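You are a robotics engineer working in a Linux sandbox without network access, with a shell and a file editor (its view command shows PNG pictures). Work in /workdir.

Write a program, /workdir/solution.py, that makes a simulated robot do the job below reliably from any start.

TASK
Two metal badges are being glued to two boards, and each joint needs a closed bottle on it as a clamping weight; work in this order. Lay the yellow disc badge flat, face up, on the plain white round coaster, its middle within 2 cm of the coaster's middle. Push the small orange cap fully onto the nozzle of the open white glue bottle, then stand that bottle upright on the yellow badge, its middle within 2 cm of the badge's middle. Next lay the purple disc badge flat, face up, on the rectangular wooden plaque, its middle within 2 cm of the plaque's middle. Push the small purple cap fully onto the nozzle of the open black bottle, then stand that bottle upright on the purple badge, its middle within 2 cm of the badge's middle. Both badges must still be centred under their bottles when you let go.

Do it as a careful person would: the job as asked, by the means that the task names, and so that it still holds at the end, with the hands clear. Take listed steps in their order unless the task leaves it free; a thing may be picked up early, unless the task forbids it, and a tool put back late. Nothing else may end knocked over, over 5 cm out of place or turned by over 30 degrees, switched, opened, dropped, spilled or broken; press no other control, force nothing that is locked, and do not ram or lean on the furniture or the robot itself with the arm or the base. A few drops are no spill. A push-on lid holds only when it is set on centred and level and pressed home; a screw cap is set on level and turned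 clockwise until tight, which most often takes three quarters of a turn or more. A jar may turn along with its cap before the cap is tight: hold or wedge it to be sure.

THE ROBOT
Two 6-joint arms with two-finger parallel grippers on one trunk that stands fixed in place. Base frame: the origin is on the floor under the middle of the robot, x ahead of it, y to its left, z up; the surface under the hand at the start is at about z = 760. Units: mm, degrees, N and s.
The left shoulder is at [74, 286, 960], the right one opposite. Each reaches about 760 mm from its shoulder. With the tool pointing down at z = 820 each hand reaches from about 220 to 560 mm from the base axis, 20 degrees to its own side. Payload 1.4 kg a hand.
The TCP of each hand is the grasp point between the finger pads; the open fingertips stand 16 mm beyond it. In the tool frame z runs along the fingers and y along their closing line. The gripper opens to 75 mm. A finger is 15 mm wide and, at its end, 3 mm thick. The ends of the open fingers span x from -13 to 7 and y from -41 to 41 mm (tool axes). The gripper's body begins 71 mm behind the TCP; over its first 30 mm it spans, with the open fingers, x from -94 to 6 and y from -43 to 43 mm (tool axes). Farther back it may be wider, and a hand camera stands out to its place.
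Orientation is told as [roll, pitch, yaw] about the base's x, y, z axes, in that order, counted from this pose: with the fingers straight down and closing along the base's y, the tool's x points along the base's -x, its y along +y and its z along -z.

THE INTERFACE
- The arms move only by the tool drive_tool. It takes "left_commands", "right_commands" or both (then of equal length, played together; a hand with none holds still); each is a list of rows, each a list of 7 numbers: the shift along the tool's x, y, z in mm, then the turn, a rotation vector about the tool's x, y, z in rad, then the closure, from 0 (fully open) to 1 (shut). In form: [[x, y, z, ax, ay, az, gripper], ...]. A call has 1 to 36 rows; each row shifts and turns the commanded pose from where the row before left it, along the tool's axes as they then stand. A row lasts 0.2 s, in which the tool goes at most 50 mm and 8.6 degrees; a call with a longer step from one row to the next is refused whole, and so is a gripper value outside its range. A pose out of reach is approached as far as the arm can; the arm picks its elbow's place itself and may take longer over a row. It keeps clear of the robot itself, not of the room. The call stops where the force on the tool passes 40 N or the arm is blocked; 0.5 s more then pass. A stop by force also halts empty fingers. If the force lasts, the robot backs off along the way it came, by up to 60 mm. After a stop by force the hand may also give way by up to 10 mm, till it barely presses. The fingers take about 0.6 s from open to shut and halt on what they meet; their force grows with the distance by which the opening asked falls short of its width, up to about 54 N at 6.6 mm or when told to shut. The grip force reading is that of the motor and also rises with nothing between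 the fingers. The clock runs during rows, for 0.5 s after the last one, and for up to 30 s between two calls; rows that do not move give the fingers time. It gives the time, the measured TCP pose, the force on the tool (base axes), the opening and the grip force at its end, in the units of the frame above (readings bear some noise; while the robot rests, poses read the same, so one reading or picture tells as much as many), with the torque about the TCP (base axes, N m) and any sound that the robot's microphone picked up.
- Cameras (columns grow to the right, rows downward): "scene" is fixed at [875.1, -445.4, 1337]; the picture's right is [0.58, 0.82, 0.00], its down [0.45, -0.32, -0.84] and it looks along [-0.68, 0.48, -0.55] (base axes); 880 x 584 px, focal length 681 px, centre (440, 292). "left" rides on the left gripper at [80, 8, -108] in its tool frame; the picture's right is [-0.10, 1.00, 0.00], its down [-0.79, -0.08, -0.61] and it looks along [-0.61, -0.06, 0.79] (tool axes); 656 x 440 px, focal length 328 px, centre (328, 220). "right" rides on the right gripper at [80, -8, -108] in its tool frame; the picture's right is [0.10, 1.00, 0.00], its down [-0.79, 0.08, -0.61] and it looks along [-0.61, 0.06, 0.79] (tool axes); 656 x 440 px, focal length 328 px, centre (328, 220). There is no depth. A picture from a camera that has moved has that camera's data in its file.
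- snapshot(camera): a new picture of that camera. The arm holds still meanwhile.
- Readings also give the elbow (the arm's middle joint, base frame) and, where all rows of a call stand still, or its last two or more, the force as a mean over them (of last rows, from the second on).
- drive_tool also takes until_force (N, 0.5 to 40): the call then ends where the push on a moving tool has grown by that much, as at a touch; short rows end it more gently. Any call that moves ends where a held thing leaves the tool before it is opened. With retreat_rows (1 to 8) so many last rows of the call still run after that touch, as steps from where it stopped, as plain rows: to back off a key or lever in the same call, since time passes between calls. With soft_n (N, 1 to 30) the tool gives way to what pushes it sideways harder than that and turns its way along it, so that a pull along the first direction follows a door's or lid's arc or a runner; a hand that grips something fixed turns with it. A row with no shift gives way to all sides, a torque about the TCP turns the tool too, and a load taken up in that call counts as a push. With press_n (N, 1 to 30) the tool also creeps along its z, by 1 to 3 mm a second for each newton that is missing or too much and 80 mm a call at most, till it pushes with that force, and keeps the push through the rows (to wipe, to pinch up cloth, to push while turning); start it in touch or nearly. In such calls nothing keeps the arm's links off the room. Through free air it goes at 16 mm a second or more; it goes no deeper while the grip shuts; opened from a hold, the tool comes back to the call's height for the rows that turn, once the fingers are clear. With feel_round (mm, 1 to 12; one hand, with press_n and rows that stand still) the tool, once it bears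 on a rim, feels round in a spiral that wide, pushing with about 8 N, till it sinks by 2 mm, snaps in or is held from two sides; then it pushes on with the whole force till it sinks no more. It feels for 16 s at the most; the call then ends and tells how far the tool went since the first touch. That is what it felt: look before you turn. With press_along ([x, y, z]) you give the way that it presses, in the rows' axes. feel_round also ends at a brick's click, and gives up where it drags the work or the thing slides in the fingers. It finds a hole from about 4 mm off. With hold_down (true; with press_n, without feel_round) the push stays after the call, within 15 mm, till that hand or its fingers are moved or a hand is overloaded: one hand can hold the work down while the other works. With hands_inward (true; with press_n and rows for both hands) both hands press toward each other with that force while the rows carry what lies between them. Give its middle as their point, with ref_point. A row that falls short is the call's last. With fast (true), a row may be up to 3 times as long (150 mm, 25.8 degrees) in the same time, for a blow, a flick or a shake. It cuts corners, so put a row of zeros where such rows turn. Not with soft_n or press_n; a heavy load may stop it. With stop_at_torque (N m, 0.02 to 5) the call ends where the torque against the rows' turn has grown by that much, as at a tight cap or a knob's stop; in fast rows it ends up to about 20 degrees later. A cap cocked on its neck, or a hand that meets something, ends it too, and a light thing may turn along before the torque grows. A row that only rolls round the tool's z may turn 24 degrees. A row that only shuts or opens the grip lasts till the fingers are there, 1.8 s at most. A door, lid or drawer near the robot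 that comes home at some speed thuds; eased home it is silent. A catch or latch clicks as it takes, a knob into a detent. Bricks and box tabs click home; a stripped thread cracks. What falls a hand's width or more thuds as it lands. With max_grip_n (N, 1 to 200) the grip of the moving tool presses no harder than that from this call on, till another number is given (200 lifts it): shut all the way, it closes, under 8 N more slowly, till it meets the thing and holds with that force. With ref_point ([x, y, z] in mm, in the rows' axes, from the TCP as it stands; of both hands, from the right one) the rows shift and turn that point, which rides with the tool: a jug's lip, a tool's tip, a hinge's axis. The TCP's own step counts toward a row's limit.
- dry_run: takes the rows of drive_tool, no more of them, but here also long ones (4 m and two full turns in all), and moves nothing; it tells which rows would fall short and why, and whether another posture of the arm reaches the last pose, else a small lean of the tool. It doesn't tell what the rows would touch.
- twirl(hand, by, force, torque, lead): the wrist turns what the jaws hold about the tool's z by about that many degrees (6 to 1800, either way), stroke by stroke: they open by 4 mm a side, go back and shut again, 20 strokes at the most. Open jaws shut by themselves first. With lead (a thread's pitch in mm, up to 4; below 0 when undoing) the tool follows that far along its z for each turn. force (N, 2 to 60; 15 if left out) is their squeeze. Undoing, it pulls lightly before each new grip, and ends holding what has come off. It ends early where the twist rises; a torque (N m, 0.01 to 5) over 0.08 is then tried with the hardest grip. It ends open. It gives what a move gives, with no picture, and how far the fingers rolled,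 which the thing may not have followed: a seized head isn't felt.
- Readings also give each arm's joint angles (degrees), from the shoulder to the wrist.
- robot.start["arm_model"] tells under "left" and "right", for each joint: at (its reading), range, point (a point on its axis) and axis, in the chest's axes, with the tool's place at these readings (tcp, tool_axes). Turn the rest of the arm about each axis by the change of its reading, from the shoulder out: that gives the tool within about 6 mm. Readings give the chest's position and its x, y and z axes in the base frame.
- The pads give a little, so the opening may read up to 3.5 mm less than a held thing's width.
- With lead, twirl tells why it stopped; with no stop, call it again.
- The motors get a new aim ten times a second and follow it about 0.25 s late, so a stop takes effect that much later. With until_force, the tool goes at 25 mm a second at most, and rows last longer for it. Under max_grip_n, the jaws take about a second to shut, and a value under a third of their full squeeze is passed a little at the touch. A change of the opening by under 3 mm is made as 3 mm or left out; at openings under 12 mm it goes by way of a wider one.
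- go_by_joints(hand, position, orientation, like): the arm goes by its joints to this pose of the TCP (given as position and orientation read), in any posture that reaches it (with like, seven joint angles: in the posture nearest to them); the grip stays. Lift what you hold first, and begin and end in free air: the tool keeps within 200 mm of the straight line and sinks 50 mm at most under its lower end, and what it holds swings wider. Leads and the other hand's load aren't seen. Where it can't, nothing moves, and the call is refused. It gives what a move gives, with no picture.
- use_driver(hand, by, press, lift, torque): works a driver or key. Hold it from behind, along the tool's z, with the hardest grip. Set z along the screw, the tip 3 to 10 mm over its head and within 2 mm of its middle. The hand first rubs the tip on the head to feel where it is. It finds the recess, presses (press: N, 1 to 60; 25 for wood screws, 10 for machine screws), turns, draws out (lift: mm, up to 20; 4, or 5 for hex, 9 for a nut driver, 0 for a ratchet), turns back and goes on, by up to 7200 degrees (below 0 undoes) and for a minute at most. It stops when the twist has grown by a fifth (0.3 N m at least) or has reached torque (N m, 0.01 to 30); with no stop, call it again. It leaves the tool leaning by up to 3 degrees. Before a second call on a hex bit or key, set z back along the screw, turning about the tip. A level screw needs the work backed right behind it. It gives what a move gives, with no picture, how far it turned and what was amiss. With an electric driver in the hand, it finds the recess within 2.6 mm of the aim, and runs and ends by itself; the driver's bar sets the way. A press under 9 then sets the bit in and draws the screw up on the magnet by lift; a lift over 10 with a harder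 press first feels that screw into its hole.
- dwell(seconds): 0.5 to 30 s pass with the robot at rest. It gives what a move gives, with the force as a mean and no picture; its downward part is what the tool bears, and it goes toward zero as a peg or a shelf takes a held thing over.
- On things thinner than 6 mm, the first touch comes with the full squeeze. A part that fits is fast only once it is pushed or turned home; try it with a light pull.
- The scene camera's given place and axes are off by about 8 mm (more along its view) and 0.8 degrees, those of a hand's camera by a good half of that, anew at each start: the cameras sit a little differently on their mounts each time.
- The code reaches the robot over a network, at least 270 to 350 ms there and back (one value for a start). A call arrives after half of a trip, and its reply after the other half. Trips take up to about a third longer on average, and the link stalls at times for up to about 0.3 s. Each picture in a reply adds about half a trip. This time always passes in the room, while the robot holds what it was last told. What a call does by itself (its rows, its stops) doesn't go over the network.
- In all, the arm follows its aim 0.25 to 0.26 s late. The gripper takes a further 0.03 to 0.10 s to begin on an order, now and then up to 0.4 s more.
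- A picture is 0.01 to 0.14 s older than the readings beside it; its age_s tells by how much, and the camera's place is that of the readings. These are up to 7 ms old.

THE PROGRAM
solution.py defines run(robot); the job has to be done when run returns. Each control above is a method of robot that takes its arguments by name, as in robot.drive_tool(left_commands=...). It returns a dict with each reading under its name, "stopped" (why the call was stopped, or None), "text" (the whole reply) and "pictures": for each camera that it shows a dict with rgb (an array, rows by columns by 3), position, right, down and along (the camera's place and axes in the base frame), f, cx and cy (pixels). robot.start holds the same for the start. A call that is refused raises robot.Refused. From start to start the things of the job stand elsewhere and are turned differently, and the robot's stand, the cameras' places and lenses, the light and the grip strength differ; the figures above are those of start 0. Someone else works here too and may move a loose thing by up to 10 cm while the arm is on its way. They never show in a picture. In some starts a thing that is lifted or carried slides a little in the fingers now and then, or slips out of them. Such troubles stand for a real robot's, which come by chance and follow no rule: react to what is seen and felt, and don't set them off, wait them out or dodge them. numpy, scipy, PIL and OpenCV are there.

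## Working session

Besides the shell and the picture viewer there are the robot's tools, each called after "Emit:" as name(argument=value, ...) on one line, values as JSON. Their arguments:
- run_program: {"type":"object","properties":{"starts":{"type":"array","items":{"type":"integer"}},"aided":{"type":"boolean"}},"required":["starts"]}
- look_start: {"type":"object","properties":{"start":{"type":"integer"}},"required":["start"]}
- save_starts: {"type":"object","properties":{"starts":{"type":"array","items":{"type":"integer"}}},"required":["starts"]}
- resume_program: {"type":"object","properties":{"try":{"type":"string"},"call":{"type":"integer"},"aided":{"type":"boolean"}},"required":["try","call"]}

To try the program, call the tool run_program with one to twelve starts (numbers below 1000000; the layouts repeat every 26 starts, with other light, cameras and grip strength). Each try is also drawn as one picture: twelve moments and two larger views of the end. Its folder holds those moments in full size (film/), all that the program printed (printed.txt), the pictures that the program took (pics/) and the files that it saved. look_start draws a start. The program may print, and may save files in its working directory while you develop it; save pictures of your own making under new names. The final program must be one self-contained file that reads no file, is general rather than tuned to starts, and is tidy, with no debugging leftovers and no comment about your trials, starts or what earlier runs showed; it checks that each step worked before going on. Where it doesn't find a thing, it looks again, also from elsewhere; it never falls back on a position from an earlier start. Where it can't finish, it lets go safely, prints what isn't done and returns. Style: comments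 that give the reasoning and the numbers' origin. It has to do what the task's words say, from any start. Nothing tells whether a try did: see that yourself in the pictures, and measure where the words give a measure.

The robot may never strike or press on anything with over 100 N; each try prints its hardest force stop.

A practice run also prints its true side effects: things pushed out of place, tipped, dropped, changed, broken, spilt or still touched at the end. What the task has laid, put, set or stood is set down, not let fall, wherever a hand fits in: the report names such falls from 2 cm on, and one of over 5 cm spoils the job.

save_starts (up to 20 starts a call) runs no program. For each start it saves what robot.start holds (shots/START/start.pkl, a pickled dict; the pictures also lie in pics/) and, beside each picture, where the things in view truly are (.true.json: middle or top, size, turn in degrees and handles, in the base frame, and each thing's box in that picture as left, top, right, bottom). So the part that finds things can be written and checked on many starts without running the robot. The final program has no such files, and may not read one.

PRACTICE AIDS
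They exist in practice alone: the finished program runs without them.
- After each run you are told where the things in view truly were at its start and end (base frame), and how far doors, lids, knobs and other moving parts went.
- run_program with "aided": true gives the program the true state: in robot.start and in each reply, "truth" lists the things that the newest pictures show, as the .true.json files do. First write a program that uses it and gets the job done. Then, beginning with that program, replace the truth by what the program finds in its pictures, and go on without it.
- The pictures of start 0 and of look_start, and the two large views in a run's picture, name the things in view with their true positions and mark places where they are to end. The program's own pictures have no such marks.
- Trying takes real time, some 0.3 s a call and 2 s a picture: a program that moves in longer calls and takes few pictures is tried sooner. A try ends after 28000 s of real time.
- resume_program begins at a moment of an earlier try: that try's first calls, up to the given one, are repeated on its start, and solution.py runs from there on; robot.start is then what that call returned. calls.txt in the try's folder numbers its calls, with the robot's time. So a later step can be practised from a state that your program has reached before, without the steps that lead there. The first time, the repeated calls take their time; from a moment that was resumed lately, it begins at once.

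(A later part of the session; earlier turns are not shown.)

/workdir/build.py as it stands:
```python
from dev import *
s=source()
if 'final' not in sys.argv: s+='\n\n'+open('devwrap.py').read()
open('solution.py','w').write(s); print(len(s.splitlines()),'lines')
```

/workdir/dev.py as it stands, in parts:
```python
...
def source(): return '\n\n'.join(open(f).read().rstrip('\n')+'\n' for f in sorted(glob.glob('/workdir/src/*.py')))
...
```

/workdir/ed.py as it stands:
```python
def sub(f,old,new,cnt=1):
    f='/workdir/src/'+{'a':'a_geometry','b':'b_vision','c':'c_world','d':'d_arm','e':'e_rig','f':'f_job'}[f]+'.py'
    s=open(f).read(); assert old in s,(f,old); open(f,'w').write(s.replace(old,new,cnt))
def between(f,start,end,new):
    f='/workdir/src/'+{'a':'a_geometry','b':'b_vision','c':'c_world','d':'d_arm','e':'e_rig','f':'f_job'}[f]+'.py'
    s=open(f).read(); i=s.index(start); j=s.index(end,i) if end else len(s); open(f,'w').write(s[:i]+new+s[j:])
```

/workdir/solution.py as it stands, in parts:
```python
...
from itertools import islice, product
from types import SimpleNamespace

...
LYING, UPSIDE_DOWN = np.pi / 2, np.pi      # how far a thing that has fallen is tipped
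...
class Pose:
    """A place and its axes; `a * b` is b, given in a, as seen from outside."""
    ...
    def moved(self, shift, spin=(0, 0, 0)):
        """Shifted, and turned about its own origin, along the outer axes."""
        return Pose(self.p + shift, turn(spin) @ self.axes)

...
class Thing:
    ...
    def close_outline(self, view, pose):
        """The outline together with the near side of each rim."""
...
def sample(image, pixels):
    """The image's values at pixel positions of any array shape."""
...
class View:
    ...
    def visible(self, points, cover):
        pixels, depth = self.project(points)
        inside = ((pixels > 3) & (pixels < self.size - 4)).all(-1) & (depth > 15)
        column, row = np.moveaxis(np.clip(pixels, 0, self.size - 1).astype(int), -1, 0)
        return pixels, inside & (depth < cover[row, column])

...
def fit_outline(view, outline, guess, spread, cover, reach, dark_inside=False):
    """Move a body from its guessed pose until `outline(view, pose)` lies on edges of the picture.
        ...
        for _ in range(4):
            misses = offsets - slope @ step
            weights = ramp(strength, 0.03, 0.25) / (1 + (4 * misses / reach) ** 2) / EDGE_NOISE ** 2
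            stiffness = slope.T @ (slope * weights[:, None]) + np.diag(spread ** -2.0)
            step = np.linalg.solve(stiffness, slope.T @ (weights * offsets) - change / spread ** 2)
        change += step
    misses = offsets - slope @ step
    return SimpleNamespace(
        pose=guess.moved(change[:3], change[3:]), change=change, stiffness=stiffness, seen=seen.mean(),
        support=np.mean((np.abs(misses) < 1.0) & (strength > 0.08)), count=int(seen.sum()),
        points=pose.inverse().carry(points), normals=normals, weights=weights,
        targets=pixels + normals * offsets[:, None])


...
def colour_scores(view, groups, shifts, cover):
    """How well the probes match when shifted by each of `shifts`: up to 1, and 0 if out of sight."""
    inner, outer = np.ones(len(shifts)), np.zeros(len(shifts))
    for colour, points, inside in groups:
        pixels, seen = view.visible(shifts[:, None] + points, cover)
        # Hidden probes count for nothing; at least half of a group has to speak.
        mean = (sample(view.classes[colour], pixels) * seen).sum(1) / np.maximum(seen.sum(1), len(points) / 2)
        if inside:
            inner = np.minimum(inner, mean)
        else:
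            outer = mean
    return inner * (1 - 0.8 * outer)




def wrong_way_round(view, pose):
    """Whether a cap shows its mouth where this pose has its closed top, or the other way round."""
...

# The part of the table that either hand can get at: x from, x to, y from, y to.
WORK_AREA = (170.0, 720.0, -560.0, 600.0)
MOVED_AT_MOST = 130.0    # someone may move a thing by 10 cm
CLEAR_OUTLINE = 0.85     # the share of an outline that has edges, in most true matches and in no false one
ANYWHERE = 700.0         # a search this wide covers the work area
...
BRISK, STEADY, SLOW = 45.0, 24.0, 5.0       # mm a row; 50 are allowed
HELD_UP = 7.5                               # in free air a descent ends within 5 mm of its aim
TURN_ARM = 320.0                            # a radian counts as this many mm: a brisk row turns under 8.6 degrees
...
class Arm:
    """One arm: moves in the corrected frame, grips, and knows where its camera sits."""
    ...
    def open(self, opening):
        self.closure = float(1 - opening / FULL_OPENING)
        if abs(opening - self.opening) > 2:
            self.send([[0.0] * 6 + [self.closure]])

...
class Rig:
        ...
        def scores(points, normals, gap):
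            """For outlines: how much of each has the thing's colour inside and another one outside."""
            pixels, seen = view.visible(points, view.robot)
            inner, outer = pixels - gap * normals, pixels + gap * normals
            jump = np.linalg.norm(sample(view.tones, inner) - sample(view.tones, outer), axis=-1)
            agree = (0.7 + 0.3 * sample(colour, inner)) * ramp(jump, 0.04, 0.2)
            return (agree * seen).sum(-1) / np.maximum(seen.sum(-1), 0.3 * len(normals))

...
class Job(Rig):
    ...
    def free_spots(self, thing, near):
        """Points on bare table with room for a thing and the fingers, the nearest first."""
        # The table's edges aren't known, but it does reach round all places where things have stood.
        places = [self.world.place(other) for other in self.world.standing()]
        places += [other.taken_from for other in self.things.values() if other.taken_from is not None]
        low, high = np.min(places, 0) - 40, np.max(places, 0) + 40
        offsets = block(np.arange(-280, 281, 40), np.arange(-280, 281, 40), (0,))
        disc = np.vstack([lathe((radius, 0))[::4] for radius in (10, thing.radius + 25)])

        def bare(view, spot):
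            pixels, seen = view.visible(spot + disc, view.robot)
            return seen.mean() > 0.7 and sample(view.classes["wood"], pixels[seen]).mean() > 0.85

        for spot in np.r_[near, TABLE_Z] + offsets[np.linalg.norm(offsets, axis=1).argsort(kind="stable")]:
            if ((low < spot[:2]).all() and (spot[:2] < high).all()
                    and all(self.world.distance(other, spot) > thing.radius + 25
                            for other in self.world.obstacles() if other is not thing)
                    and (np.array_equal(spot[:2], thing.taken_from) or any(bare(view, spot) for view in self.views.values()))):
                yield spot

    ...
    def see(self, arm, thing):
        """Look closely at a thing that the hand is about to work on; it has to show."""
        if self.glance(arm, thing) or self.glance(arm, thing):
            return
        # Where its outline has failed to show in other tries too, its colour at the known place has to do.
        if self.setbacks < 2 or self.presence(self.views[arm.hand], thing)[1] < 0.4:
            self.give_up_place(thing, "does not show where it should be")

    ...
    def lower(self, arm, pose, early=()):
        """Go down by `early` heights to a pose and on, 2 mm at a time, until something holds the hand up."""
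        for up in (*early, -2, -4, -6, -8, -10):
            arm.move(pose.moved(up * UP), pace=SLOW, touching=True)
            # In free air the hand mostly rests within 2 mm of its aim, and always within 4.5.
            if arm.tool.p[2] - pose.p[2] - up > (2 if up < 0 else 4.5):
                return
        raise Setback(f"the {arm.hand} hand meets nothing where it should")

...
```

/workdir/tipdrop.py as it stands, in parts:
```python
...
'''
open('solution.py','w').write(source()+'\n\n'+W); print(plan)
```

```bash
cd /workdir; cat src/e_rig.py; cat devwrap.py
```

```text
# ------------------------------------------------------- looking and planning

ROOM = 22.0              # kept between a travelling hand and anything else; moves err by up to 8 mm
FAIR_MATCH, GOOD_MATCH = 0.45, 0.6     # merits; look-alikes among the clutter stay below the first

# From where a hand looks round: distance from its shoulder's axis, heading towards its
# own side (degrees), height over the table and lean (degrees).  The first is where it rests.
OUTLOOKS = ((250, 25, 260, 15), (250, 50, 260, 15), (250, -10, 260, 15), (330, -35, 220, 0),
            (360, 0, 220, 5), (330, 35, 220, 0), (250, 0, 200, -10), (260, -45, 200, -10), (250, 45, 200, -10))
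BEHIND_FINGERS = surface_points(gripper_parts(0)[-1:] + CAMERA_AND_WRIST)
# By how many degrees a hand may face to the side of the line from its shoulder.
SWINGS = (0, 12, -12, 24, -24, 36, -36, 50, -50, 65, -65, 80, -80, 95, -95, 108, -108)


def best_of(*matches):
    return max(filter(None, matches), key=lambda match: match.merit, default=None)


class Rig:
    """The robot with its two arms, and the world as its cameras have shown it."""

    def __init__(self, robot):
        self.robot, self.world = robot, World()
        self.things = self.world.things
        self.arms = {hand: Arm(robot, self.world, hand) for hand in HANDS}
        self.views = {}         # the latest of each camera
        self.setbacks = 0       # in a row

    def take_view(self, camera, picture=None):
        """Take a picture, and work out from where it was taken and what the robot hides in it."""
        arm = self.arms.get(camera)
        picture = picture or self.robot.snapshot(camera=camera)["pictures"][camera]
        read, mount = stated_pose(picture), Pose()
        if arm:
            if not arm.mount_found and not arm.held:
                arm.find_mount(picture)
            read, mount = read * arm.stated_mount.inverse(), arm.mount
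            arm.arrive(read, arm.angles)
        view = self.views[camera] = View(picture, mount)
        view.camera, view.read, view.mount = camera, read, mount
        view.sort_colours()
        view.robot = view.cover(gripper_parts(arm.opening) if arm else [], 2)
        if arm and arm.held:
            self.watch_load(arm, view)
            view.robot = np.minimum(view.robot, view.cover(arm.load_parts(), 4))
        view.pose = self.world.corrected(camera, read) * mount
        others = [part for other in self.arms.values() if other is not arm for part in other.parts()]
        view.robot = np.minimum(view.robot, view.cover(others, 4))
        view.too_flat = view.grazing()
        return view

    def look(self, camera, picture=None):
        """Take a picture and learn all that it shows; gives the things that were found in it."""
        world, view = self.world, self.take_view(camera, picture)
        # Things are first sought where they are believed to be.  That corrects the
        # camera's pose, so a second round finds more; the last seeks what is missing.
        seen = set()
        for seek in (self.seek_at_place, self.seek_at_place, self.seek_anew):
            matches = {thing: seek(view, thing) for thing in self.things.values()
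                       if thing.loose() and thing not in seen}
            matches = {thing: match for thing, match in matches.items() if match}
            for thing, match in matches.items():
                if not thing.known:
                    world.put(thing, match.place, match.heading, match.tip)
            if matches:
                world.absorb(view, matches)
                seen |= set(matches)
            for thing in world.standing():
                thing.floor = world.floor_at(world.place(thing), thing)
        return seen

    def cover_for(self, view, thing):
        """What hides a thing: the robot, and all things but those that it could rest on."""
        parts = [self.world.pose(other).carry(part) for other in self.world.standing()
                 if other is not thing and other.top() > thing.floor + thing.height / 4 for part in other.parts()]
        cover = np.minimum(view.robot, view.cover(parts, 3))
        # Seen edge on, a flat thing's outline says little about its place.
        return np.minimum(cover, view.too_flat) if thing.height < thing.radius else cover

    def seek_at_place(self, view, thing, support=CLEAR_OUTLINE):
        if not thing.known:
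            return None
        world, cover, place = self.world, self.cover_for(view, thing), self.world.place(thing)
        spread, away = world.spread(world.slots[view.camera], 6), length(world.pose(thing).p - view.pose.p)
        doubt = length([*world.spread(thing.slot, 2), *spread[:3], *(spread[3:] * away)])
        match = doubt < 8 and world.prove(view, thing, cover, place, world.heading(thing), thing.tip, doubt)
        if not match or match.support < CLEAR_OUTLINE:
            radius = min(10 + 1.5 * doubt, 70)
            match = best_of(match, world.find(view, thing, cover, place, radius, thing.tip, True))
        return match if match and match.support >= support else None

    def presence(self, view, thing):
        """Which share of a thing should be in sight, and how well its place shows its colours."""
        cover, pose = self.cover_for(view, thing), self.world.pose(thing)
        groups, sight = probes(thing, pose, view.pose.p), pose.inverse().carry(view.pose.p)
        in_sight = min(view.visible(points, cover)[1].mean() for _, points, inside in groups if inside)
        if thing.kind == "bottle" and length(sight[:2]) < 0.5 * length(sight):      # end on, it hides its own label
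            in_sight = 0.0
        return in_sight, colour_scores(view, groups, block((-4, 0, 4), (-4, 0, 4), (0,)), cover).max()

    def seek_anew(self, view, thing):
        """Search for a thing that is lost or has not shown clearly at its place."""
        world, cover = self.world, self.cover_for(view, thing)

        def search(middle, radius, merit):
            tips = (0.0, LYING) if thing.kind in ("cap", "bottle") and thing.touched else (0.0,)
            match = best_of(*(world.find(view, thing, cover, middle, radius, tip, False) for tip in tips))
            return match if match and match.merit > merit else None

        if thing.known:
            place, (in_sight, still_there) = world.place(thing), self.presence(view, thing)
            here = self.seek_at_place(view, thing, support=0)
            match = search(place, MOVED_AT_MOST, FAIR_MATCH if in_sight > 0.6 else GOOD_MATCH)
            if match and (match.merit > here.merit + 0.1 if here else match.colour > still_there + 0.1):
                world.lose(thing, place)
                return match
            covered = any(other.kind == "bottle" and other is not thing and world.distance(other, place) < 0
                          for other in world.obstacles())
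            if here or covered or in_sight < 0.8 or still_there > 0.15:
                return here
            world.lose(thing, place)
        if thing.last_seen is None:
            return search(np.reshape(WORK_AREA, (2, 2)).mean(1), ANYWHERE, FAIR_MATCH)
        return search(thing.last_seen, thing.stray, GOOD_MATCH * ramp(thing.stray, MOVED_AT_MOST, ANYWHERE))

    def watch_load(self, arm, view):
        """Follow a held thing as it slides or swings between the pads.  The view is in tool axes here."""
        thing = arm.held
        colour = view.classes["label" if thing.kind == "bottle" else thing.colour]
        if thing.cap:
            colour = np.maximum(colour, view.classes[thing.cap.colour])

        def scores(points, normals, gap):
            """For outlines: how much of each has the thing's colour inside and another one outside."""
            pixels, seen = view.visible(points, view.robot)
            inner, outer = pixels - gap * normals, pixels + gap * normals
            jump = np.linalg.norm(sample(view.tones, inner) - sample(view.tones, outer), axis=-1)
            agree = (0.7 + 0.3 * sample(colour, inner)) * ramp(jump, 0.04, 0.2)
            return (agree * seen).sum(-1) / np.maximum(seen.sum(-1), 0.3 * len(normals))

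        # A thing can slide as far as it reaches into the fingers, and swing about their closing line.
        points, normals = (array[::2] for array in thing.close_outline(view, thing.gripped))
        reach = np.linspace(-1, 1, 25) * (36 if thing.kind == "bottle" else 18)
        changes = block(reach, np.radians(np.arange(-30, 31, 6)), reach)
        spins = Rotation.from_rotvec(changes * [0, 1, 0]).as_matrix()
        # Outlines look alike along the line of sight and when tilted either way: the least change wins.
        prices = 0.05 * np.linalg.norm(changes / [reach[-1], 0.25, reach[-1]], axis=1)
        coarse = scores(points @ spins.transpose(0, 2, 1) + (changes * [1, 0, 1])[:, None], normals, 4) - prices
        fits, pick = [], prices.argmin()
        for _ in range(9):
            guess = Pose(changes[pick] * [1, 0, 1], spins[pick]) * thing.gripped
            fit = fit_outline(view, thing.close_outline, guess, np.array([2, 0.5, 2, 0.01, 0.05, 0.01]), view.robot, 4.0)
            if fit and fit.support > 0.6:
                fit.slid = prices[pick] > 0
                fit.merit = fit.support * scores(*thing.close_outline(view, fit.pose), 2) - prices[pick] - 0.08 * fit.slid
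                fits.append(fit)
            coarse[(np.abs(changes - changes[pick]) < [4, 0.15, 4]).all(1)] = -1
            pick = coarse.argmax()
        fit = best_of(*fits)
        if fit and fit.slid:
            change = fit.pose * thing.gripped.inverse()
            thing.slide += length(change.p) + 20 * length(turn_of(change.axes))      # at the end of a pad
            thing.gripped = fit.pose
        if fit:
            thing.in_hand = fit.pose

    def gaps(self, tool, points, things):
        """How far points that ride with the tool keep from each thing, from the robot, and last from the table."""
        points = tool.carry(points)
        x, y, z = points.T
        shoulder = self.arms["left"].linkage.points[0]
        # (how far beside, how far above) for each.  The shelf under the shoulders and the
        # shoulders' housings were measured by where the arm refuses to go.
        apart = [(self.world.distance(thing, points), z - thing.top()) for thing in things]
        apart += [(x - 150, z - 850), (np.hypot(x - shoulder[0], np.abs(y) - shoulder[1]) - 62, z - 1030)]
        gaps = [(np.hypot(np.maximum(beside, 0), np.maximum(above, 0)) + np.minimum(np.maximum(beside, above), 0)).min()
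                for beside, above in apart]
        return np.array(gaps + [z.min() - TABLE_Z])

    def rate(self, arm, poses, points, spared):
        """What speaks against working at these poses, in mm of missing room; None if it can't be done."""
        others = [thing for thing in self.world.obstacles() if thing not in spared]
        boards = [thing for thing in spared if thing.kind in ("coaster", "plaque")]
        room = min(min(self.gaps(pose, points, others)[:-1].min(), *self.gaps(pose, BEHIND_FINGERS, boards))
                   for pose in poses)
        if room < 5:
            return None
        bends = [arm.elbow_at(pose) for pose in poses]
        return max(0, ROOM - room) + 20 * max(0, np.radians(50) - min(bends)) if all(bends) else None

    def best_heading(self, arm, spot, cost_of):
        """(cost, heading) of the best way for an arm to face a spot, or None."""
        # Straight from the shoulder is best, unless that has failed twice in a row.
        liked = (0, 0, 24, -24)[self.setbacks % 4]
        best = None
        for price, swing in sorted((abs(swing - liked) / 6, swing) for swing in SWINGS):
            if best and best[0] < price:
                break
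            heading = arm.linkage.heading_to(spot) + np.radians(swing)
            cost = cost_of(heading)
            if cost is not None and (best is None or cost + price < best[0]):
                best = (cost + price, heading)
        return best

    def route(self, arm, goal):
        """The poses of the lowest clear route to a goal: straight, or up, over and down.  None if there is none."""
        start, points, things = arm.tool, surface_points(arm.hand_parts()), self.world.obstacles()
        # What is close at either end may stay that close, but only on the way up or down.
        near = np.minimum(ROOM, np.minimum(self.gaps(start, points, things), self.gaps(goal, points, things))) - 3

        def free(first, last, need):
            poses = [first.towards(last, part) for part in np.linspace(0, 1, 3 + int(way_between(first, last) / 15))]
            return (all((self.gaps(pose, points, things) >= need).all() for pose in poses)
                    and arm.can_follow(poses[::2] + [last]))

        def raised(end, z):
            """A pose at that height from which the hand can get straight to an end, or None."""
            if z < end.p[2] + 1:
                return end
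            above = end.moved((z - end.p[2]) * UP)
            poses = map(arm.drawn_in, (above, arm.at_ease(above.p)))
            return next((pose for pose in poses if pose and free(end, pose, near)), None)

        def routes():
            yield [start, goal]
            for z in np.arange(max(start.p[2], goal.p[2]), TABLE_Z + 330, 15):
                up, over = raised(start, z), raised(goal, z)
                if up and over:
                    yield [up, over]
                    yield [up, arm.at_ease(up.towards(over, 0.5).p), over]

        for route in routes():
            if all(free(*leg, np.maximum(near, 8)) for leg in zip(route, route[1:])):
                return [corner for corner in route if corner not in (start, goal)] + [goal]
        return None

    def travel(self, arm, goal):
        route = self.route(arm, goal)
        if route is None:
            raise Setback(f"the {arm.hand} hand has no free way")
        arm.move(*route, pace=STEADY if arm.held else BRISK)

    def go_to_outlook(self, arm, outlook):
        distance, heading, height, lean = outlook
        heading = np.radians(heading if arm.hand == "left" else -heading)
        spot = arm.linkage.points[0] * [1, 1, 0] + distance * level(heading) + (TABLE_Z + height) * UP
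        if length(arm.tool.p - spot) > 30:
            self.travel(arm, Pose(spot, tool_axes(heading, np.radians(lean))))

    def park(self, arm):
        """Take a hand up and out to its own side, where it hides little and is out of the way."""
        self.go_to_outlook(arm, OUTLOOKS[0])

    def look_round(self, wanted):
        """Look from more and more places until all wanted things have been seen; gives those that weren't."""
        missing = set(wanted)
        for arm in self.arms.values():
            self.park(arm)
        missing -= self.look("scene")
        for rounds in (OUTLOOKS[:1], OUTLOOKS[1:]):
            for arm in self.arms.values():
                for outlook in rounds:
                    if missing:
                        self.go_to_outlook(arm, outlook)
                        missing -= self.look(arm.hand)
                    if missing and outlook != OUTLOOKS[0]:      # the arm at rest may have been in the way
                        missing -= self.look("scene")
                self.park(arm)
        return missing
# ---- development wrapper
import pickle as _pk, traceback as _tb, time as _tm
_plain_run=run
_NAMES={'blank coaster':'coaster','glue bottle':'white bottle','resin bottle':'black bottle','wooden plaque':'plaque','glue bottle cap':'orange cap','resin bottle cap':'purple cap'}
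class _Log:
    def __init__(s,robot): s.r=robot; s.start=robot.start; s.Refused=robot.Refused; s.log=[]; s.add('start',{},robot.start)
    def add(s,name,kw,out):
        o=dict(out); o['pictures']={c:{k:v for k,v in p.items() if k!='rgb'} for c,p in out.get('pictures',{}).items()}
        s.log.append((name,kw,o))
    def __getattr__(s,name):
        def f(**kw):
            try: out=getattr(s.r,name)(**kw)
            except s.r.Refused as e: s.log.append((name,kw,{'refused':str(e),'text':''})); raise
            s.add(name,kw,out); return out
        return f
def run(robot):
    L=_Log(robot)
    try: _plain_run(L)
    except BaseException: _tb.print_exc(file=__import__('sys').stdout); raise
    finally: _pk.dump(L.log,open('log.pkl','wb'))
```

```bash
cd /workdir; cat dev.py | head -30; cat > deaf.py <<'EOF'
from dev import *
s=source()+'\n\n'+open('devwrap.py').read()
s+='''
# ---- experiment: deaf / no push
import pickle as _p2
_note=Arm.note
_MODE={}
def note(self,reply):
    r=dict(reply); 
    if r.get('heard'): print('   (truly heard:',r['heard'],')')
    r['heard']=None
    _note(self,r)
Arm.note=note
_press=Arm.press
def press(self,angles,point,force):
    if _MODE.get('weak',0)>0:
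        if force==0: _MODE['weak']-=1; _press(self,angles,point,0)
        return
    _press(self,angles,point,force)
Arm.press=press
_po=Job.pulls_off
def pulls_off(self,arm,bottle):
    r=_po(self,arm,bottle); print('   pulls_off',bottle.name,r); return r
Job.pulls_off=pulls_off
_r2=run
def run(robot):
    y=robot.start['left_position'][1]
    _MODE['weak']=WEAK
    _r2(robot)
'''.replace('WEAK',sys.argv[1])
open('solution.py','w').write(s)
EOF
python3 deaf.py 1; tail -5 solution.py
```

```text
import glob,pickle,sys,os,time,json
def source(): return '\n\n'.join(open(f).read().rstrip('\n')+'\n' for f in sorted(glob.glob('/workdir/src/*.py')))
import numpy as np,cv2
def overlay(rig,view,rgb,matches=None,sc=3):
    im=cv2.resize((255*(rgb[:,:,::-1]/255)**.7).astype(np.uint8),None,fx=sc,fy=sc,interpolation=cv2.INTER_CUBIC)
    def dot(u,col,r=1): cv2.circle(im,tuple(np.clip(np.round(((u+0.5)*sc-0.5)*16),-1e6,1e6).astype(int).tolist()),int(16*r),col,-1,cv2.LINE_AA,4)
    items=[[rig.world.pose(t).carry(p) for p in t.parts()] for t in rig.world.standing()]
    for a in rig.arms.values():
        if a.held: items.append([a.tool.carry(p) for p in a.load_parts()])
    for parts in items:
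        P,N=view.outline(parts)
        for u in view.project(P)[0] if len(P) else []: dot(u,(0,255,0),0.9)
    for t,m in (matches or {}).items():
        for u,w in zip(m.targets,m.weights): dot(u,(0,0,255) if w>0.3 else (255,0,0),0.9)
    return im
def crop_at(im,u,half,sc=3):
    x,y=((u+.5)*sc).astype(int); im=np.pad(im,((half,half),(half,half),(0,0))); x=np.clip(x,0,im.shape[1]-2*half); y=np.clip(y,0,im.shape[0]-2*half)
    return im[y:y+2*half,x:x+2*half].copy()
def spy(World):
    rec={}
    old=World.absorb
    def absorb(self,*a):
        rec.update(a[-1]); moved=old(self,*a)
        if moved: rec.setdefault('moved',[]).extend(t.name for t in moved)
        return moved
    World.absorb=absorb
    return rec
_r2=run
def run(robot):
    y=robot.start['left_position'][1]
    _MODE['weak']=1
    _r2(robot)
```

Emit:
run_program(starts=[21,3,9,16], aided=true)

```text
start 21: the program ran to its end; ended at 249 s after 155 calls; force stops 0; side effects: none; picture: runs/021_start21/film.png
truly, at the start (base frame, mm): badge blank middle [410.0, 220.0, 763.0], turned -90.0 degrees; blank coaster middle [500.0, 180.0, 762.0], turned -90.0 degrees; glue bottle middle [500.0, 300.0, 832.0], turned -90.0 degrees; badge blank middle [400.0, -70.0, 763.0], turned -90.0 degrees; wooden plaque middle [500.0, -20.0, 767.0], turned -90.0 degrees; resin bottle middle [500.0, -160.0, 832.0], turned -90.0 degrees; resin bottle cap middle [400.0, 120.0, 773.0], turned -90.0 degrees; glue bottle cap middle [400.0, 40.0, 773.0], turned -90.0 degrees
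truly, at the end (base frame, mm): badge blank middle [500.0, 180.0, 767.0], turned -80.0 degrees; blank coaster middle [500.0, 180.0, 762.0], turned -90.0 degrees; glue bottle middle [503.0, 179.0, 842.0], turned -106.0 degrees; wooden plaque middle [500.0, -20.0, 767.0], turned -90.0 degrees; resin bottle middle [501.0, -21.0, 852.0], turned -75.0 degrees; glue bottle cap middle [503.0, 179.0, 905.0], turned -68.0 degrees; mailer box middle [500.0, 680.0, 790.0], turned -90.0 degrees; order card middle [620.0, 410.0, 760.0], turned -86.0 degrees; mailer lid middle [608.0, 680.0, 913.0], turned to 105.0 degrees (shut 0.0, open 115.0); resin bottle cap middle [501.0, -21.0, 916.0], turned -108.0 degrees
truly, parts that move: flamingo pencil pouch zip slider slides from 0 (shut) to 209 (open) mm: 0 at the start, 0 to 0 on the way, 0 at the end; flamingo pencil pouch flap turns from 0 (shut) to 40 (open) degrees: -0 at the start, -0 to -0 on the way, -0 at the end; mailer lid turns from 0 (shut) to 115 (open) degrees: 105 at the start, 105 to 105 on the way, 105 at the end
Bringing the yellow badge to the coaster.
Bringing the orange cap to the white bottle.
   (truly heard: snap )
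   pulls_off white bottle False
Bringing the white bottle to the yellow badge.
Bringing the purple badge to the plaque.
Bringing the purple cap to the black bottle.
   (truly heard: snap )
   pulls_off black bottle False
Bringing the black bottle to the purple badge.
Done: both badges are centred on their boards, each under its closed bottle.

start 3: the program ran to its end; ended at 319 s after 192 calls; force stops 0; side effects: none; picture: runs/021_start3/film.png
truly, at the start (base frame, mm): badge blank middle [360.0, 220.0, 763.0], turned -90.0 degrees; blank coaster middle [450.0, 180.0, 762.0], turned -90.0 degrees; glue bottle middle [450.0, 300.0, 832.0], turned -90.0 degrees; badge blank middle [350.0, -70.0, 763.0], turned -90.0 degrees; wooden plaque middle [450.0, -20.0, 767.0], turned -90.0 degrees; resin bottle middle [450.0, -160.0, 832.0], turned -90.0 degrees; resin bottle cap middle [350.0, 120.0, 773.0], turned -90.0 degrees; glue bottle cap middle [350.0, 40.0, 773.0], turned -90.0 degrees; flamingo pencil pouch flap middle [640.0, -128.0, 773.0], turned to -0.0 degrees (shut 0.0, open 40.0)
truly, at the end (base frame, mm): badge blank middle [451.0, 181.0, 767.0], turned -77.0 degrees; blank coaster middle [450.0, 180.0, 762.0], turned -90.0 degrees; glue bottle middle [452.0, 180.0, 842.0], turned -106.0 degrees; badge blank middle [449.0, -20.0, 777.0], turned -81.0 degrees; wooden plaque middle [450.0, -20.0, 767.0], turned -90.0 degrees; resin bottle middle [449.0, -19.0, 852.0], turned -75.0 degrees; glue bottle cap middle [452.0, 180.0, 905.0], turned -65.0 degrees; order card middle [570.0, 410.0, 760.0], turned -86.0 degrees; mailer lid middle [558.0, 680.0, 913.0], turned to 105.0 degrees (shut 0.0, open 115.0); mailer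 box middle [450.0, 680.0, 790.0], turned -90.0 degrees; resin bottle cap middle [449.0, -19.0, 916.0], turned -87.0 degrees; eraser middle [620.0, 550.0, 766.0], turned -70.0 degrees
truly, parts that move: flamingo pencil pouch flap turns from 0 (shut) to 40 (open) degrees: -0 at the start, -0 to -0 on the way, -0 at the end; flamingo pencil pouch zip slider slides from 0 (shut) to 209 (open) mm: 0 at the start, 0 to 0 on the way, 0 at the end; mailer lid turns from 0 (shut) to 115 (open) degrees: 105 at the start, 105 to 105 on the way, 105 at the end
Bringing the yellow badge to the coaster.
Setback: the yellow badge has been moved.
Bringing the yellow badge to the coaster.
Bringing the orange cap to the white bottle.
   pulls_off white bottle True
Setback: the orange cap did not snap home.
Bringing the orange cap to the white bottle.
   (truly heard: snap )
   pulls_off white bottle False
Bringing the white bottle to the yellow badge.
Bringing the purple badge to the plaque.
Bringing the purple cap to the black bottle.
   (truly heard: snap )
   pulls_off black bottle False
Bringing the black bottle to the purple badge.
Done: both badges are centred on their boards, each under its closed bottle.

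start 9: the program ran to its end; ended at 295 s after 179 calls; force stops 0; side effects: none; picture: runs/021_start9/film.png
truly, at the start (base frame, mm): badge blank middle [360.0, 170.0, 763.0], turned -90.0 degrees; blank coaster middle [450.0, 130.0, 762.0], turned -90.0 degrees; glue bottle middle [450.0, 250.0, 832.0], turned -90.0 degrees; badge blank middle [350.0, -120.0, 763.0], turned -90.0 degrees; wooden plaque middle [450.0, -70.0, 767.0], turned -90.0 degrees; resin bottle middle [450.0, -210.0, 832.0], turned -90.0 degrees; resin bottle cap middle [350.0, 70.0, 773.0], turned -90.0 degrees; glue bottle cap middle [350.0, -10.0, 773.0], turned -90.0 degrees; order card middle [570.0, 360.0, 760.0], turned -86.0 degrees
truly, at the end (base frame, mm): badge blank middle [450.0, 130.0, 767.0], turned -90.0 degrees; blank coaster middle [450.0, 130.0, 762.0], turned -90.0 degrees; glue bottle middle [452.0, 130.0, 842.0], turned -106.0 degrees; badge blank middle [453.0, -69.0, 777.0], turned -91.0 degrees; wooden plaque middle [450.0, -70.0, 767.0], turned -90.0 degrees; resin bottle middle [454.0, -69.0, 852.0], turned -73.0 degrees; glue bottle cap middle [452.0, 130.0, 905.0], turned -66.0 degrees; mailer lid middle [558.0, 630.0, 913.0], turned to 105.0 degrees (shut 0.0, open 115.0); mailer box middle [450.0, 630.0, 790.0], turned -90.0 degrees; resin bottle cap middle [453.0, -69.0, 916.0], turned -99.0 degrees; order card middle [570.0, 360.0, 760.0], turned -86.0 degrees; eraser middle [620.0, 500.0, 766.0], turned -70.0 degrees
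truly, parts that move: flamingo pencil pouch zip slider slides from 0 (shut) to 209 (open) mm: 0 at the start, 0 to 0 on the way, 0 at the end; flamingo pencil pouch flap turns from 0 (shut) to 40 (open) degrees: -0 at the start, -0 to -0 on the way, -0 at the end; mailer lid turns from 0 (shut) to 115 (open) degrees: 105 at the start, 105 to 105 on the way, 105 at the end
Bringing the yellow badge to the coaster.
Bringing the orange cap to the white bottle.
   pulls_off white bottle True
Setback: the orange cap did not snap home.
Bringing the orange cap to the white bottle.
   (truly heard: snap )
   pulls_off white bottle False
Bringing the white bottle to the yellow badge.
Bringing the purple badge to the plaque.
Bringing the purple cap to the black bottle.
   (truly heard: snap )
   pulls_off black bottle False
Bringing the black bottle to the purple badge.
Done: both badges are centred on their boards, each under its closed bottle.

start 16: the program ran to its end; ended at 284 s after 178 calls; force stops 0; side effects: none; picture: runs/021_start16/film.png
truly, at the start (base frame, mm): badge blank middle [410.0, 220.0, 763.0], turned -90.0 degrees; blank coaster middle [500.0, 180.0, 762.0], turned -90.0 degrees; glue bottle middle [500.0, 300.0, 832.0], turned -90.0 degrees; badge blank middle [400.0, -70.0, 763.0], turned -90.0 degrees; wooden plaque middle [500.0, -20.0, 767.0], turned -90.0 degrees; resin bottle middle [500.0, -160.0, 832.0], turned -90.0 degrees; resin bottle cap middle [400.0, 120.0, 773.0], turned -90.0 degrees; glue bottle cap middle [400.0, 40.0, 773.0], turned -90.0 degrees
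truly, at the end (base frame, mm): badge blank middle [500.0, 180.0, 767.0], turned -80.0 degrees; blank coaster middle [500.0, 180.0, 762.0], turned -90.0 degrees; glue bottle middle [502.0, 179.0, 842.0], turned -106.0 degrees; wooden plaque middle [500.0, -20.0, 767.0], turned -90.0 degrees; resin bottle middle [501.0, -19.0, 852.0], turned -75.0 degrees; glue bottle cap middle [502.0, 179.0, 905.0], turned -67.0 degrees; order card middle [620.0, 410.0, 760.0], turned -86.0 degrees
truly, parts that move: flamingo pencil pouch zip slider slides from 0 (shut) to 209 (open) mm: 0 at the start, 0 to 0 on the way, 0 at the end; flamingo pencil pouch flap turns from 0 (shut) to 40 (open) degrees: -0 at the start, -0 to -0 on the way, -0 at the end; mailer lid turns from 0 (shut) to 115 (open) degrees: 105 at the start, 105 to 105 on the way, 105 at the end
Bringing the yellow badge to the coaster.
Bringing the orange cap to the white bottle.
   pulls_off white bottle True
Setback: the orange cap did not snap home.
Bringing the orange cap to the white bottle.
   (truly heard: snap )
   pulls_off white bottle False
Bringing the white bottle to the yellow badge.
Bringing the purple badge to the plaque.
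Bringing the purple cap to the black bottle.
   (truly heard: snap )
   pulls_off black bottle False
Bringing the black bottle to the purple badge.
Done: both badges are centred on their boards, each under its closed bottle.
```

```bash
cd /workdir; cat t_ly2.py; cat replay.py | head -70; cat runs/020_start20/printed.txt
```

```text
import sys
from replay import *
run_,start=sys.argv[1].split(':'); calls=[int(a) for a in sys.argv[2:]]
d=glob.glob('runs/%03d_start%s'%(int(run_),start))[0]
new={}; exec(source(),new)
def hook(ns,job,F,camera,seen,rec):
    if F.i not in calls: return
    old=job.views[camera]; W=job.world
    name=[t for t in job.things.values() if t.kind=='bottle' and (t.tip or not t.known)][0]
    tr=F.truth[name.name]; print(F.i,camera,name.name,'truth',tr['centre'],tr.get('tilt'),'seen',name in seen)
    v=old; v.camera=camera; cover=job.cover_for(v,name)
    W2=new['World'](); W2.state,W2.variance,W2.things=W.state,W.variance,W.things
    op=new['World'].prove
    def prove(self,view,thing,cover,place,heading,tip,miss):
        of=new['fit_outline']; got=[]
        new['fit_outline']=lambda *a,**k:(got.append(of(*a,**k)),got[-1])[1]
        m=op(self,view,thing,cover,place,heading,tip,miss); new['fit_outline']=of; g=got[-1]
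        print('    cand',place-tr['centre'][:2],'h %.0f'%np.degrees(heading),g and ('sup %.2f seen %.2f col %.2f'%(g.support,g.seen,g.colour),g.place-tr['centre'][:2],g.change*[1,1,1,57,57,57]),'OK' if m else '')
        if g and g.support>.85:
            for col,pts,ins in new['probes'](thing,g.pose,view.pose.p):
                px,sn=view.visible(pts,cover); print('        ',col,ins,np.round(100*new['sample'](view.classes[col],px)).astype(int))
                if col=='pale': t=new['sample'](view.tones,px); w=np.median(view.tones[view.classes['wood']>.9],axis=0); print('         tones',np.round(100*(t-w).mean(0)))
        return m
    new['World'].prove=prove
    W2.find(v,name,cover,np.array(tr['centre'][:2])+[33,-21],130,new['LYING'],False); new['World'].prove=op
    if F.i==calls[-1]: raise End('done')
replay(d,quiet=True,hook=hook)
"""Replay a logged try through the solution that ran (or src with --src); prints what it did and saw."""
from dev import *
from PIL import Image
import traceback
np.set_printoptions(precision=1,suppress=True,linewidth=200)
NAMES={'blank coaster':'coaster','glue bottle':'white bottle','resin bottle':'black bottle','wooden plaque':'plaque','glue bottle cap':'orange cap','resin bottle cap':'purple cap'}
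class End(BaseException): pass
class Fake:
    class Refused(Exception): pass
    def __init__(s,d,verbose=True):
        s.d=d; s.log=pickle.load(open(d+'/log.pkl','rb')); s.i=0; s.truth={}; s.verbose=verbose
        s.files=sorted(glob.glob(d+'/pics/*.png')); s.start=s.fill(0); s.job=None
    def fill(s,i):
        o=dict(s.log[i][2]); o['pictures']={c:dict(p) for c,p in o.get('pictures',{}).items()}
        for c,p in o['pictures'].items():
            k=sum(c in e[2].get('pictures',{}) for e in s.log[:i])
            f=[x for x in s.files if x.endswith('_'+c+'.png')][k]
            p['rgb']=np.array(Image.open(f).convert('RGB'))
        for t in o.get('truth') or []:
            k=NAMES.get(t['name'])
            if t['name']=='badge blank':
                old={n:np.hypot(*(np.array(s.truth[n]['centre'])-t['centre'])[:2]) for n in ('yellow badge','purple badge') if n in s.truth}
                if i==0:
                    ys=sorted(x['centre'][1] for x in o['truth'] if x['name']=='badge blank'); k='yellow badge' if t['centre'][1]==ys[-1] else 'purple badge'
                else: k=min(old,key=old.get)
            if k: s.truth[k]=dict(t,at=i)
        return o
    def __getattr__(s,name):
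        def f(**kw):
            s.i+=1
            if s.i>=len(s.log): raise End('log ended')
            n,k,o=s.log[s.i]
            if n!=name or set(k)!=set(kw) or k.get('camera')!=kw.get('camera'): raise End(f'diverged at {s.i}: {n} {list(k)} vs {name} {list(kw)}')
            if 'refused' in o: raise s.Refused(o['refused'])
            return s.fill(s.i)
        return f
def replay(d,src=False,show=(),quiet=False,hook=None):
    ns={}; code=source() if src else open(d+'/solution.py').read().split('# ---- development wrapper')[0]
    exec(compile(code,'sol','exec'),ns); F=Fake(d)
    full=open(d+'/solution.py').read()
    if 'def _setup' in full:
        exec(full[full.index('_PLAN='):full.rindex('def run(robot)')].replace('_log_run=run',''),ns); ns['_setup'](F)
    pass; rec=spy(ns['World']); ims=[]
    Arm,Rig=ns['Arm'],ns['Rig']; P=(lambda *a:None) if quiet else print
    def caller():
        return '/'.join(f.name for f in traceback.extract_stack() if f.filename=='sol' and f.name not in('run','work','send','drive','bring','look','step'))
    om=Arm.move; goal={}
    def move(self,*g,**k): goal[self]=g[-1]; return om(self,*g,**k)
    Arm.move=move
    osend=Arm.send
    def send(self,rows,**k):
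        before=self.tool
        try: return osend(self,rows,**k)
        finally:
            o=F.log[min(F.i,len(F.log)-1)][2]; g=goal.pop(self,None); t=self.tool
            extra=[l for l in o['text'].split('\n') if not l.startswith(('t:','left_','right_','chest','left j','right j','truth'))]
            P(f"{F.i:3d} {self.hand[0]} t{o.get('t',0):.0f} n{len(rows)} {caller()} tcp",t.p,*(('miss',t.p-g.p,np.degrees(ns['turn_of'](t.axes@g.axes.T))) if g else ('went',t.p-before.p)),'F',self.force,'w',self.opening,*[e[:200] for e in extra])
    Arm.send=send
    olook=Rig.look
    def look(self,camera,*a,**k):
        rec.clear(); seen=olook(self,camera,*a,**k); moved=rec.pop('moved',None); w=self.world; v=self.views[camera]
        E={t.name:w.place(t)-F.truth[t.name]['centre'][:2] for t in w.standing() if t.name in F.truth}
        arm=self.arms.get(camera); txt=''
        if arm and arm.held:
            h=arm.held; pose=arm.tool*h.in_hand
            if h.name in F.truth and F.truth[h.name]['at']==F.i:
                txt+=f" HELD err {pose.carry([0,0,{'cap':13.3,'badge':3,'bottle':72}[h.kind]])-F.truth[h.name]['centre']} tilt true {F.truth[h.name].get('tilt')} est {np.degrees(np.arccos(pose.axes[2,2])):.1f}"
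            f=getattr(arm,'last_fit',None)
            if isinstance(f,tuple): f=f[0]
            if f: txt+=f" fit {(f.change*[1,1,1,57,57,57])[[0,4,2]]} sup {f.support:.2f} seen {f.seen:.2f} slid {getattr(f,'slid',0)} total {getattr(h,'slide',0):.1f}"
Bringing the yellow badge to the coaster.
Bringing the orange cap to the white bottle.
Bringing the white bottle to the yellow badge.
TOPPLING white bottle
Setback: toppled.
Setting the white bottle right.
Setback: the left hand meets nothing where it should.
Setting the white bottle right.
Setting the white bottle right.
Setback: the white bottle has been moved.
Setting the white bottle right.
Bringing the white bottle to the yellow badge.
Bringing the purple badge to the plaque.
Bringing the purple cap to the black bottle.
Bringing the black bottle to the purple badge.
Done: both badges are centred on their boards, each under its closed bottle.
```

```bash
cd /workdir; cp -r src src_v4; cat > /tmp/p1.py <<'EOF'
import sys; sys.path.insert(0,'/workdir')
from ed import *
sub('e',"""        fits, pick = [], prices.argmin()
        for _ in range(9):
            guess = Pose(changes[pick] * [1, 0, 1], spins[pick]) * thing.gripped
            fit = fit_outline(view, thing.close_outline, guess, np.array([2, 0.5, 2, 0.01, 0.05, 0.01]), view.robot, 4.0)
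            if fit and fit.support > 0.6:
                fit.slid = prices[pick] > 0
                fit.merit = fit.support * scores(*thing.close_outline(view, fit.pose), 2) - prices[pick] - 0.08 * fit.slid
""","""        fits, pick, spread = [], prices.argmin(), np.array([2, 0.5, 2, 0.01, 0.05, 0.01])
        # What was taken lying points at the camera, so a slide would not show; only its old pose is tried.
        for _ in range(1 if thing.tip == LYING else 9):
            guess = Pose(changes[pick] * [1, 0, 1], spins[pick]) * thing.gripped
            fit = fit_outline(view, thing.close_outline, guess, spread, view.robot, 4.0)
            if fit and fit.support > 0.6:
                fit.slid = prices[pick] > 0
                agreement = scores(*thing.close_outline(view, fit.pose), 2)
                fit.merit = fit.support * agreement - prices[pick] - 0.08 * fit.slid
""")
sub('b',"""    return inner * (1 - 0.8 * outer)




def wrong""","""    return inner * (1 - 0.8 * outer)


def wrong""")
sub('f',"""        def bare(view, spot):
            pixels, seen = view.visible(spot + disc, view.robot)
            return seen.mean() > 0.7 and sample(view.classes["wood"], pixels[seen]).mean() > 0.85
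""","""        def bare(spot):
            looks = ((view.classes["wood"], *view.visible(spot + disc, view.robot)) for view in self.views.values())
            return any(seen.mean() > 0.7 and sample(wood, pixels[seen]).mean() > 0.85 for wood, pixels, seen in looks)
""")
sub('f',"""(np.array_equal(spot[:2], thing.taken_from) or any(bare(view, spot) for view in self.views.values()))):""",
"""(np.array_equal(spot[:2], thing.taken_from) or bare(spot))):""")
sub('f',"""            # In free air the hand mostly rests within 2 mm of its aim, and always within 4.5.
""","""            # Friction alone holds the hand some 2 mm over its aim, 4.5 at most; above the pose only that counts.
""")
sub('f',"""        # Where its outline has failed to show in other tries too, its colour at the known place has to do.
""","""        # If its outline stays unclear after two setbacks, its colour at the known place has to do.
""")
sub('c',"""# the share of an outline that has edges, in most true matches and in no false one""","""# the share of an outline that has edges; more than a look-alike can supply""")
sub('c',"""# The part of the table""","""# The part of the table""")
sub('d',"""HELD_UP = 7.5                               # in free air a descent ends within 5 mm of its aim""",
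"""HELD_UP = 7.5                               # friction alone stops a descent 5 mm short at most""")
sub('e',"""# merits; look-alikes among the clutter stay below the first""","""# merits (colour x edges x share in sight); 1 is a perfect match""")
sub('e',"""        # (how far beside, how far above) for each.  The shelf under the shoulders and the
        # shoulders' housings were measured by where the arm refuses to go.
""","""        # (how far beside, how far above) for each.  The last two are the shelf under the shoulders
        # and the shoulders' housings, as large as the arm's own guard against them has them.
""")
EOF
python3 /tmp/p1.py; python3 build.py final; awk 'length>120{print FILENAME": "FNR": "length}' solution.py
cat > lint.py <<'EOF'
import ast,re,sys,collections
s=open('solution.py').read(); t=ast.parse(s)
names=collections.Counter(re.findall(r'[A-Za-z_]\w*',re.sub(r'#.*','',s)))
for n in ast.walk(t):
    if isinstance(n,(ast.FunctionDef,ast.ClassDef)) and names[n.name]<2 and not n.name.startswith('__'): print('unused def',n.name)
    if isinstance(n,ast.Name) and isinstance(n.ctx,ast.Store) and names[n.id]<2: print('unused name',n.id,n.lineno)
    if isinstance(n,ast.alias) and names[n.asname or n.name]<2: print('unused import',n.name)
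st={n.attr for n in ast.walk(t) if isinstance(n,ast.Attribute) and isinstance(n.ctx,ast.Store)}
ld={n.attr for n in ast.walk(t) if isinstance(n,ast.Attribute) and isinstance(n.ctx,ast.Load)}
print('attrs never read',st-ld)
for f in ast.walk(t):
    if isinstance(f,ast.FunctionDef):
        used={n.id for n in ast.walk(f) if isinstance(n,ast.Name) and isinstance(n.ctx,ast.Load)}
        for a in f.args.args:
            if a.arg not in used and a.arg not in('self','_'): print('unused arg',f.name,a.arg)
        for n in ast.walk(f):
            if isinstance(n,ast.Name) and isinstance(n.ctx,ast.Store) and n.id not in used and n.id!='_': print('unused local',f.name,n.id)
    if isinstance(f,ast.Call) and getattr(f.func,'id','')=='SimpleNamespace':
        for k in f.keywords:
            if k.arg not in ld: print('ns never read',k.arg)
if '\n\n\n\n' in s: print('blank lines')
EOF
python3 lint.py; cat tipdrop.py | head -20
```

```text
1763 lines
unused def run
attrs never read set()
ns never read stiffness
ns never read count
"""Dev solution that topples a held thing on purpose, to practise recovery.  START:thing:tip_deg:swing_deg:height"""
from dev import *
plan={}
for a in sys.argv[1:]:
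    f=a.split(':'); s=pickle.load(open(f'shots/{f[0]}/start.pkl','rb'))
    plan.setdefault(tuple(round(v) for v in s['left_position'][:2]),{})[f[1].replace('_',' ')]=tuple(map(float,f[2:]))
W=open('devwrap.py').read()+f'''
_PLAN={plan!r}
_log_run=run
def _setup(robot):
    p=np.array(robot.start['left_position'][:2]); key=min(_PLAN,key=lambda k:np.hypot(*(p-k))); todo=dict(_PLAN[key])
    hold=Job.check_hold
    def check_hold(self,arm):
        thing=arm.held
        if thing.name not in todo: return hold(self,arm)
        tip,swing,up=todo.pop(thing.name)
        spot=np.r_[thing.taken_from,TABLE_Z+up]; spot[0]-=60*(thing.kind=='bottle')
        heading=arm.linkage.heading_to(spot)+np.radians(swing)
        self.travel(arm,holding(thing,thing.in_hand,spot,heading,np.radians(tip)))
        print('TOPPLING',thing.name)
```

```bash
cd /workdir; cat > /tmp/p2.py <<'EOF'
import sys; sys.path.insert(0,'/workdir')
from ed import *
sub('b',"""        pose=guess.moved(change[:3], change[3:]), change=change, stiffness=stiffness, seen=seen.mean(),
        support=np.mean((np.abs(misses) < 1.0) & (strength > 0.08)), count=int(seen.sum()),
""","""        pose=guess.moved(change[:3], change[3:]), change=change, seen=seen.mean(),
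        support=np.mean((np.abs(misses) < 1.0) & (strength > 0.08)),
""")
EOF
python3 /tmp/p2.py; grep -n "^_PLAN" runs/020_start20/solution.py; grep -n "\.count\|\.stiffness" src/*.py; python3 build.py; python3 lint.py
```

```text
1764:_PLAN={(294, 159): {'orange cap': (-45.0, 0.0, 50.0)}, (302, 139): {'purple cap': (45.0, 0.0, 50.0)}, (293, 161): {'orange cap': (45.0, 50.0, 50.0)}, (271, 450): {'purple cap': (45.0, -95.0, 50.0)}, (297, 153): {'white bottle': (-35.0, 0.0, 25.0)}, (251, 472): {'black bottle': (-35.0, 0.0, 25.0)}, (305, 139): {'white bottle': (35.0, 0.0, 25.0)}, (297, 154): {'black bottle': (35.0, 0.0, 25.0)}}
1785 lines
unused import time
unused name _NAMES 1769
attrs never read set()
```

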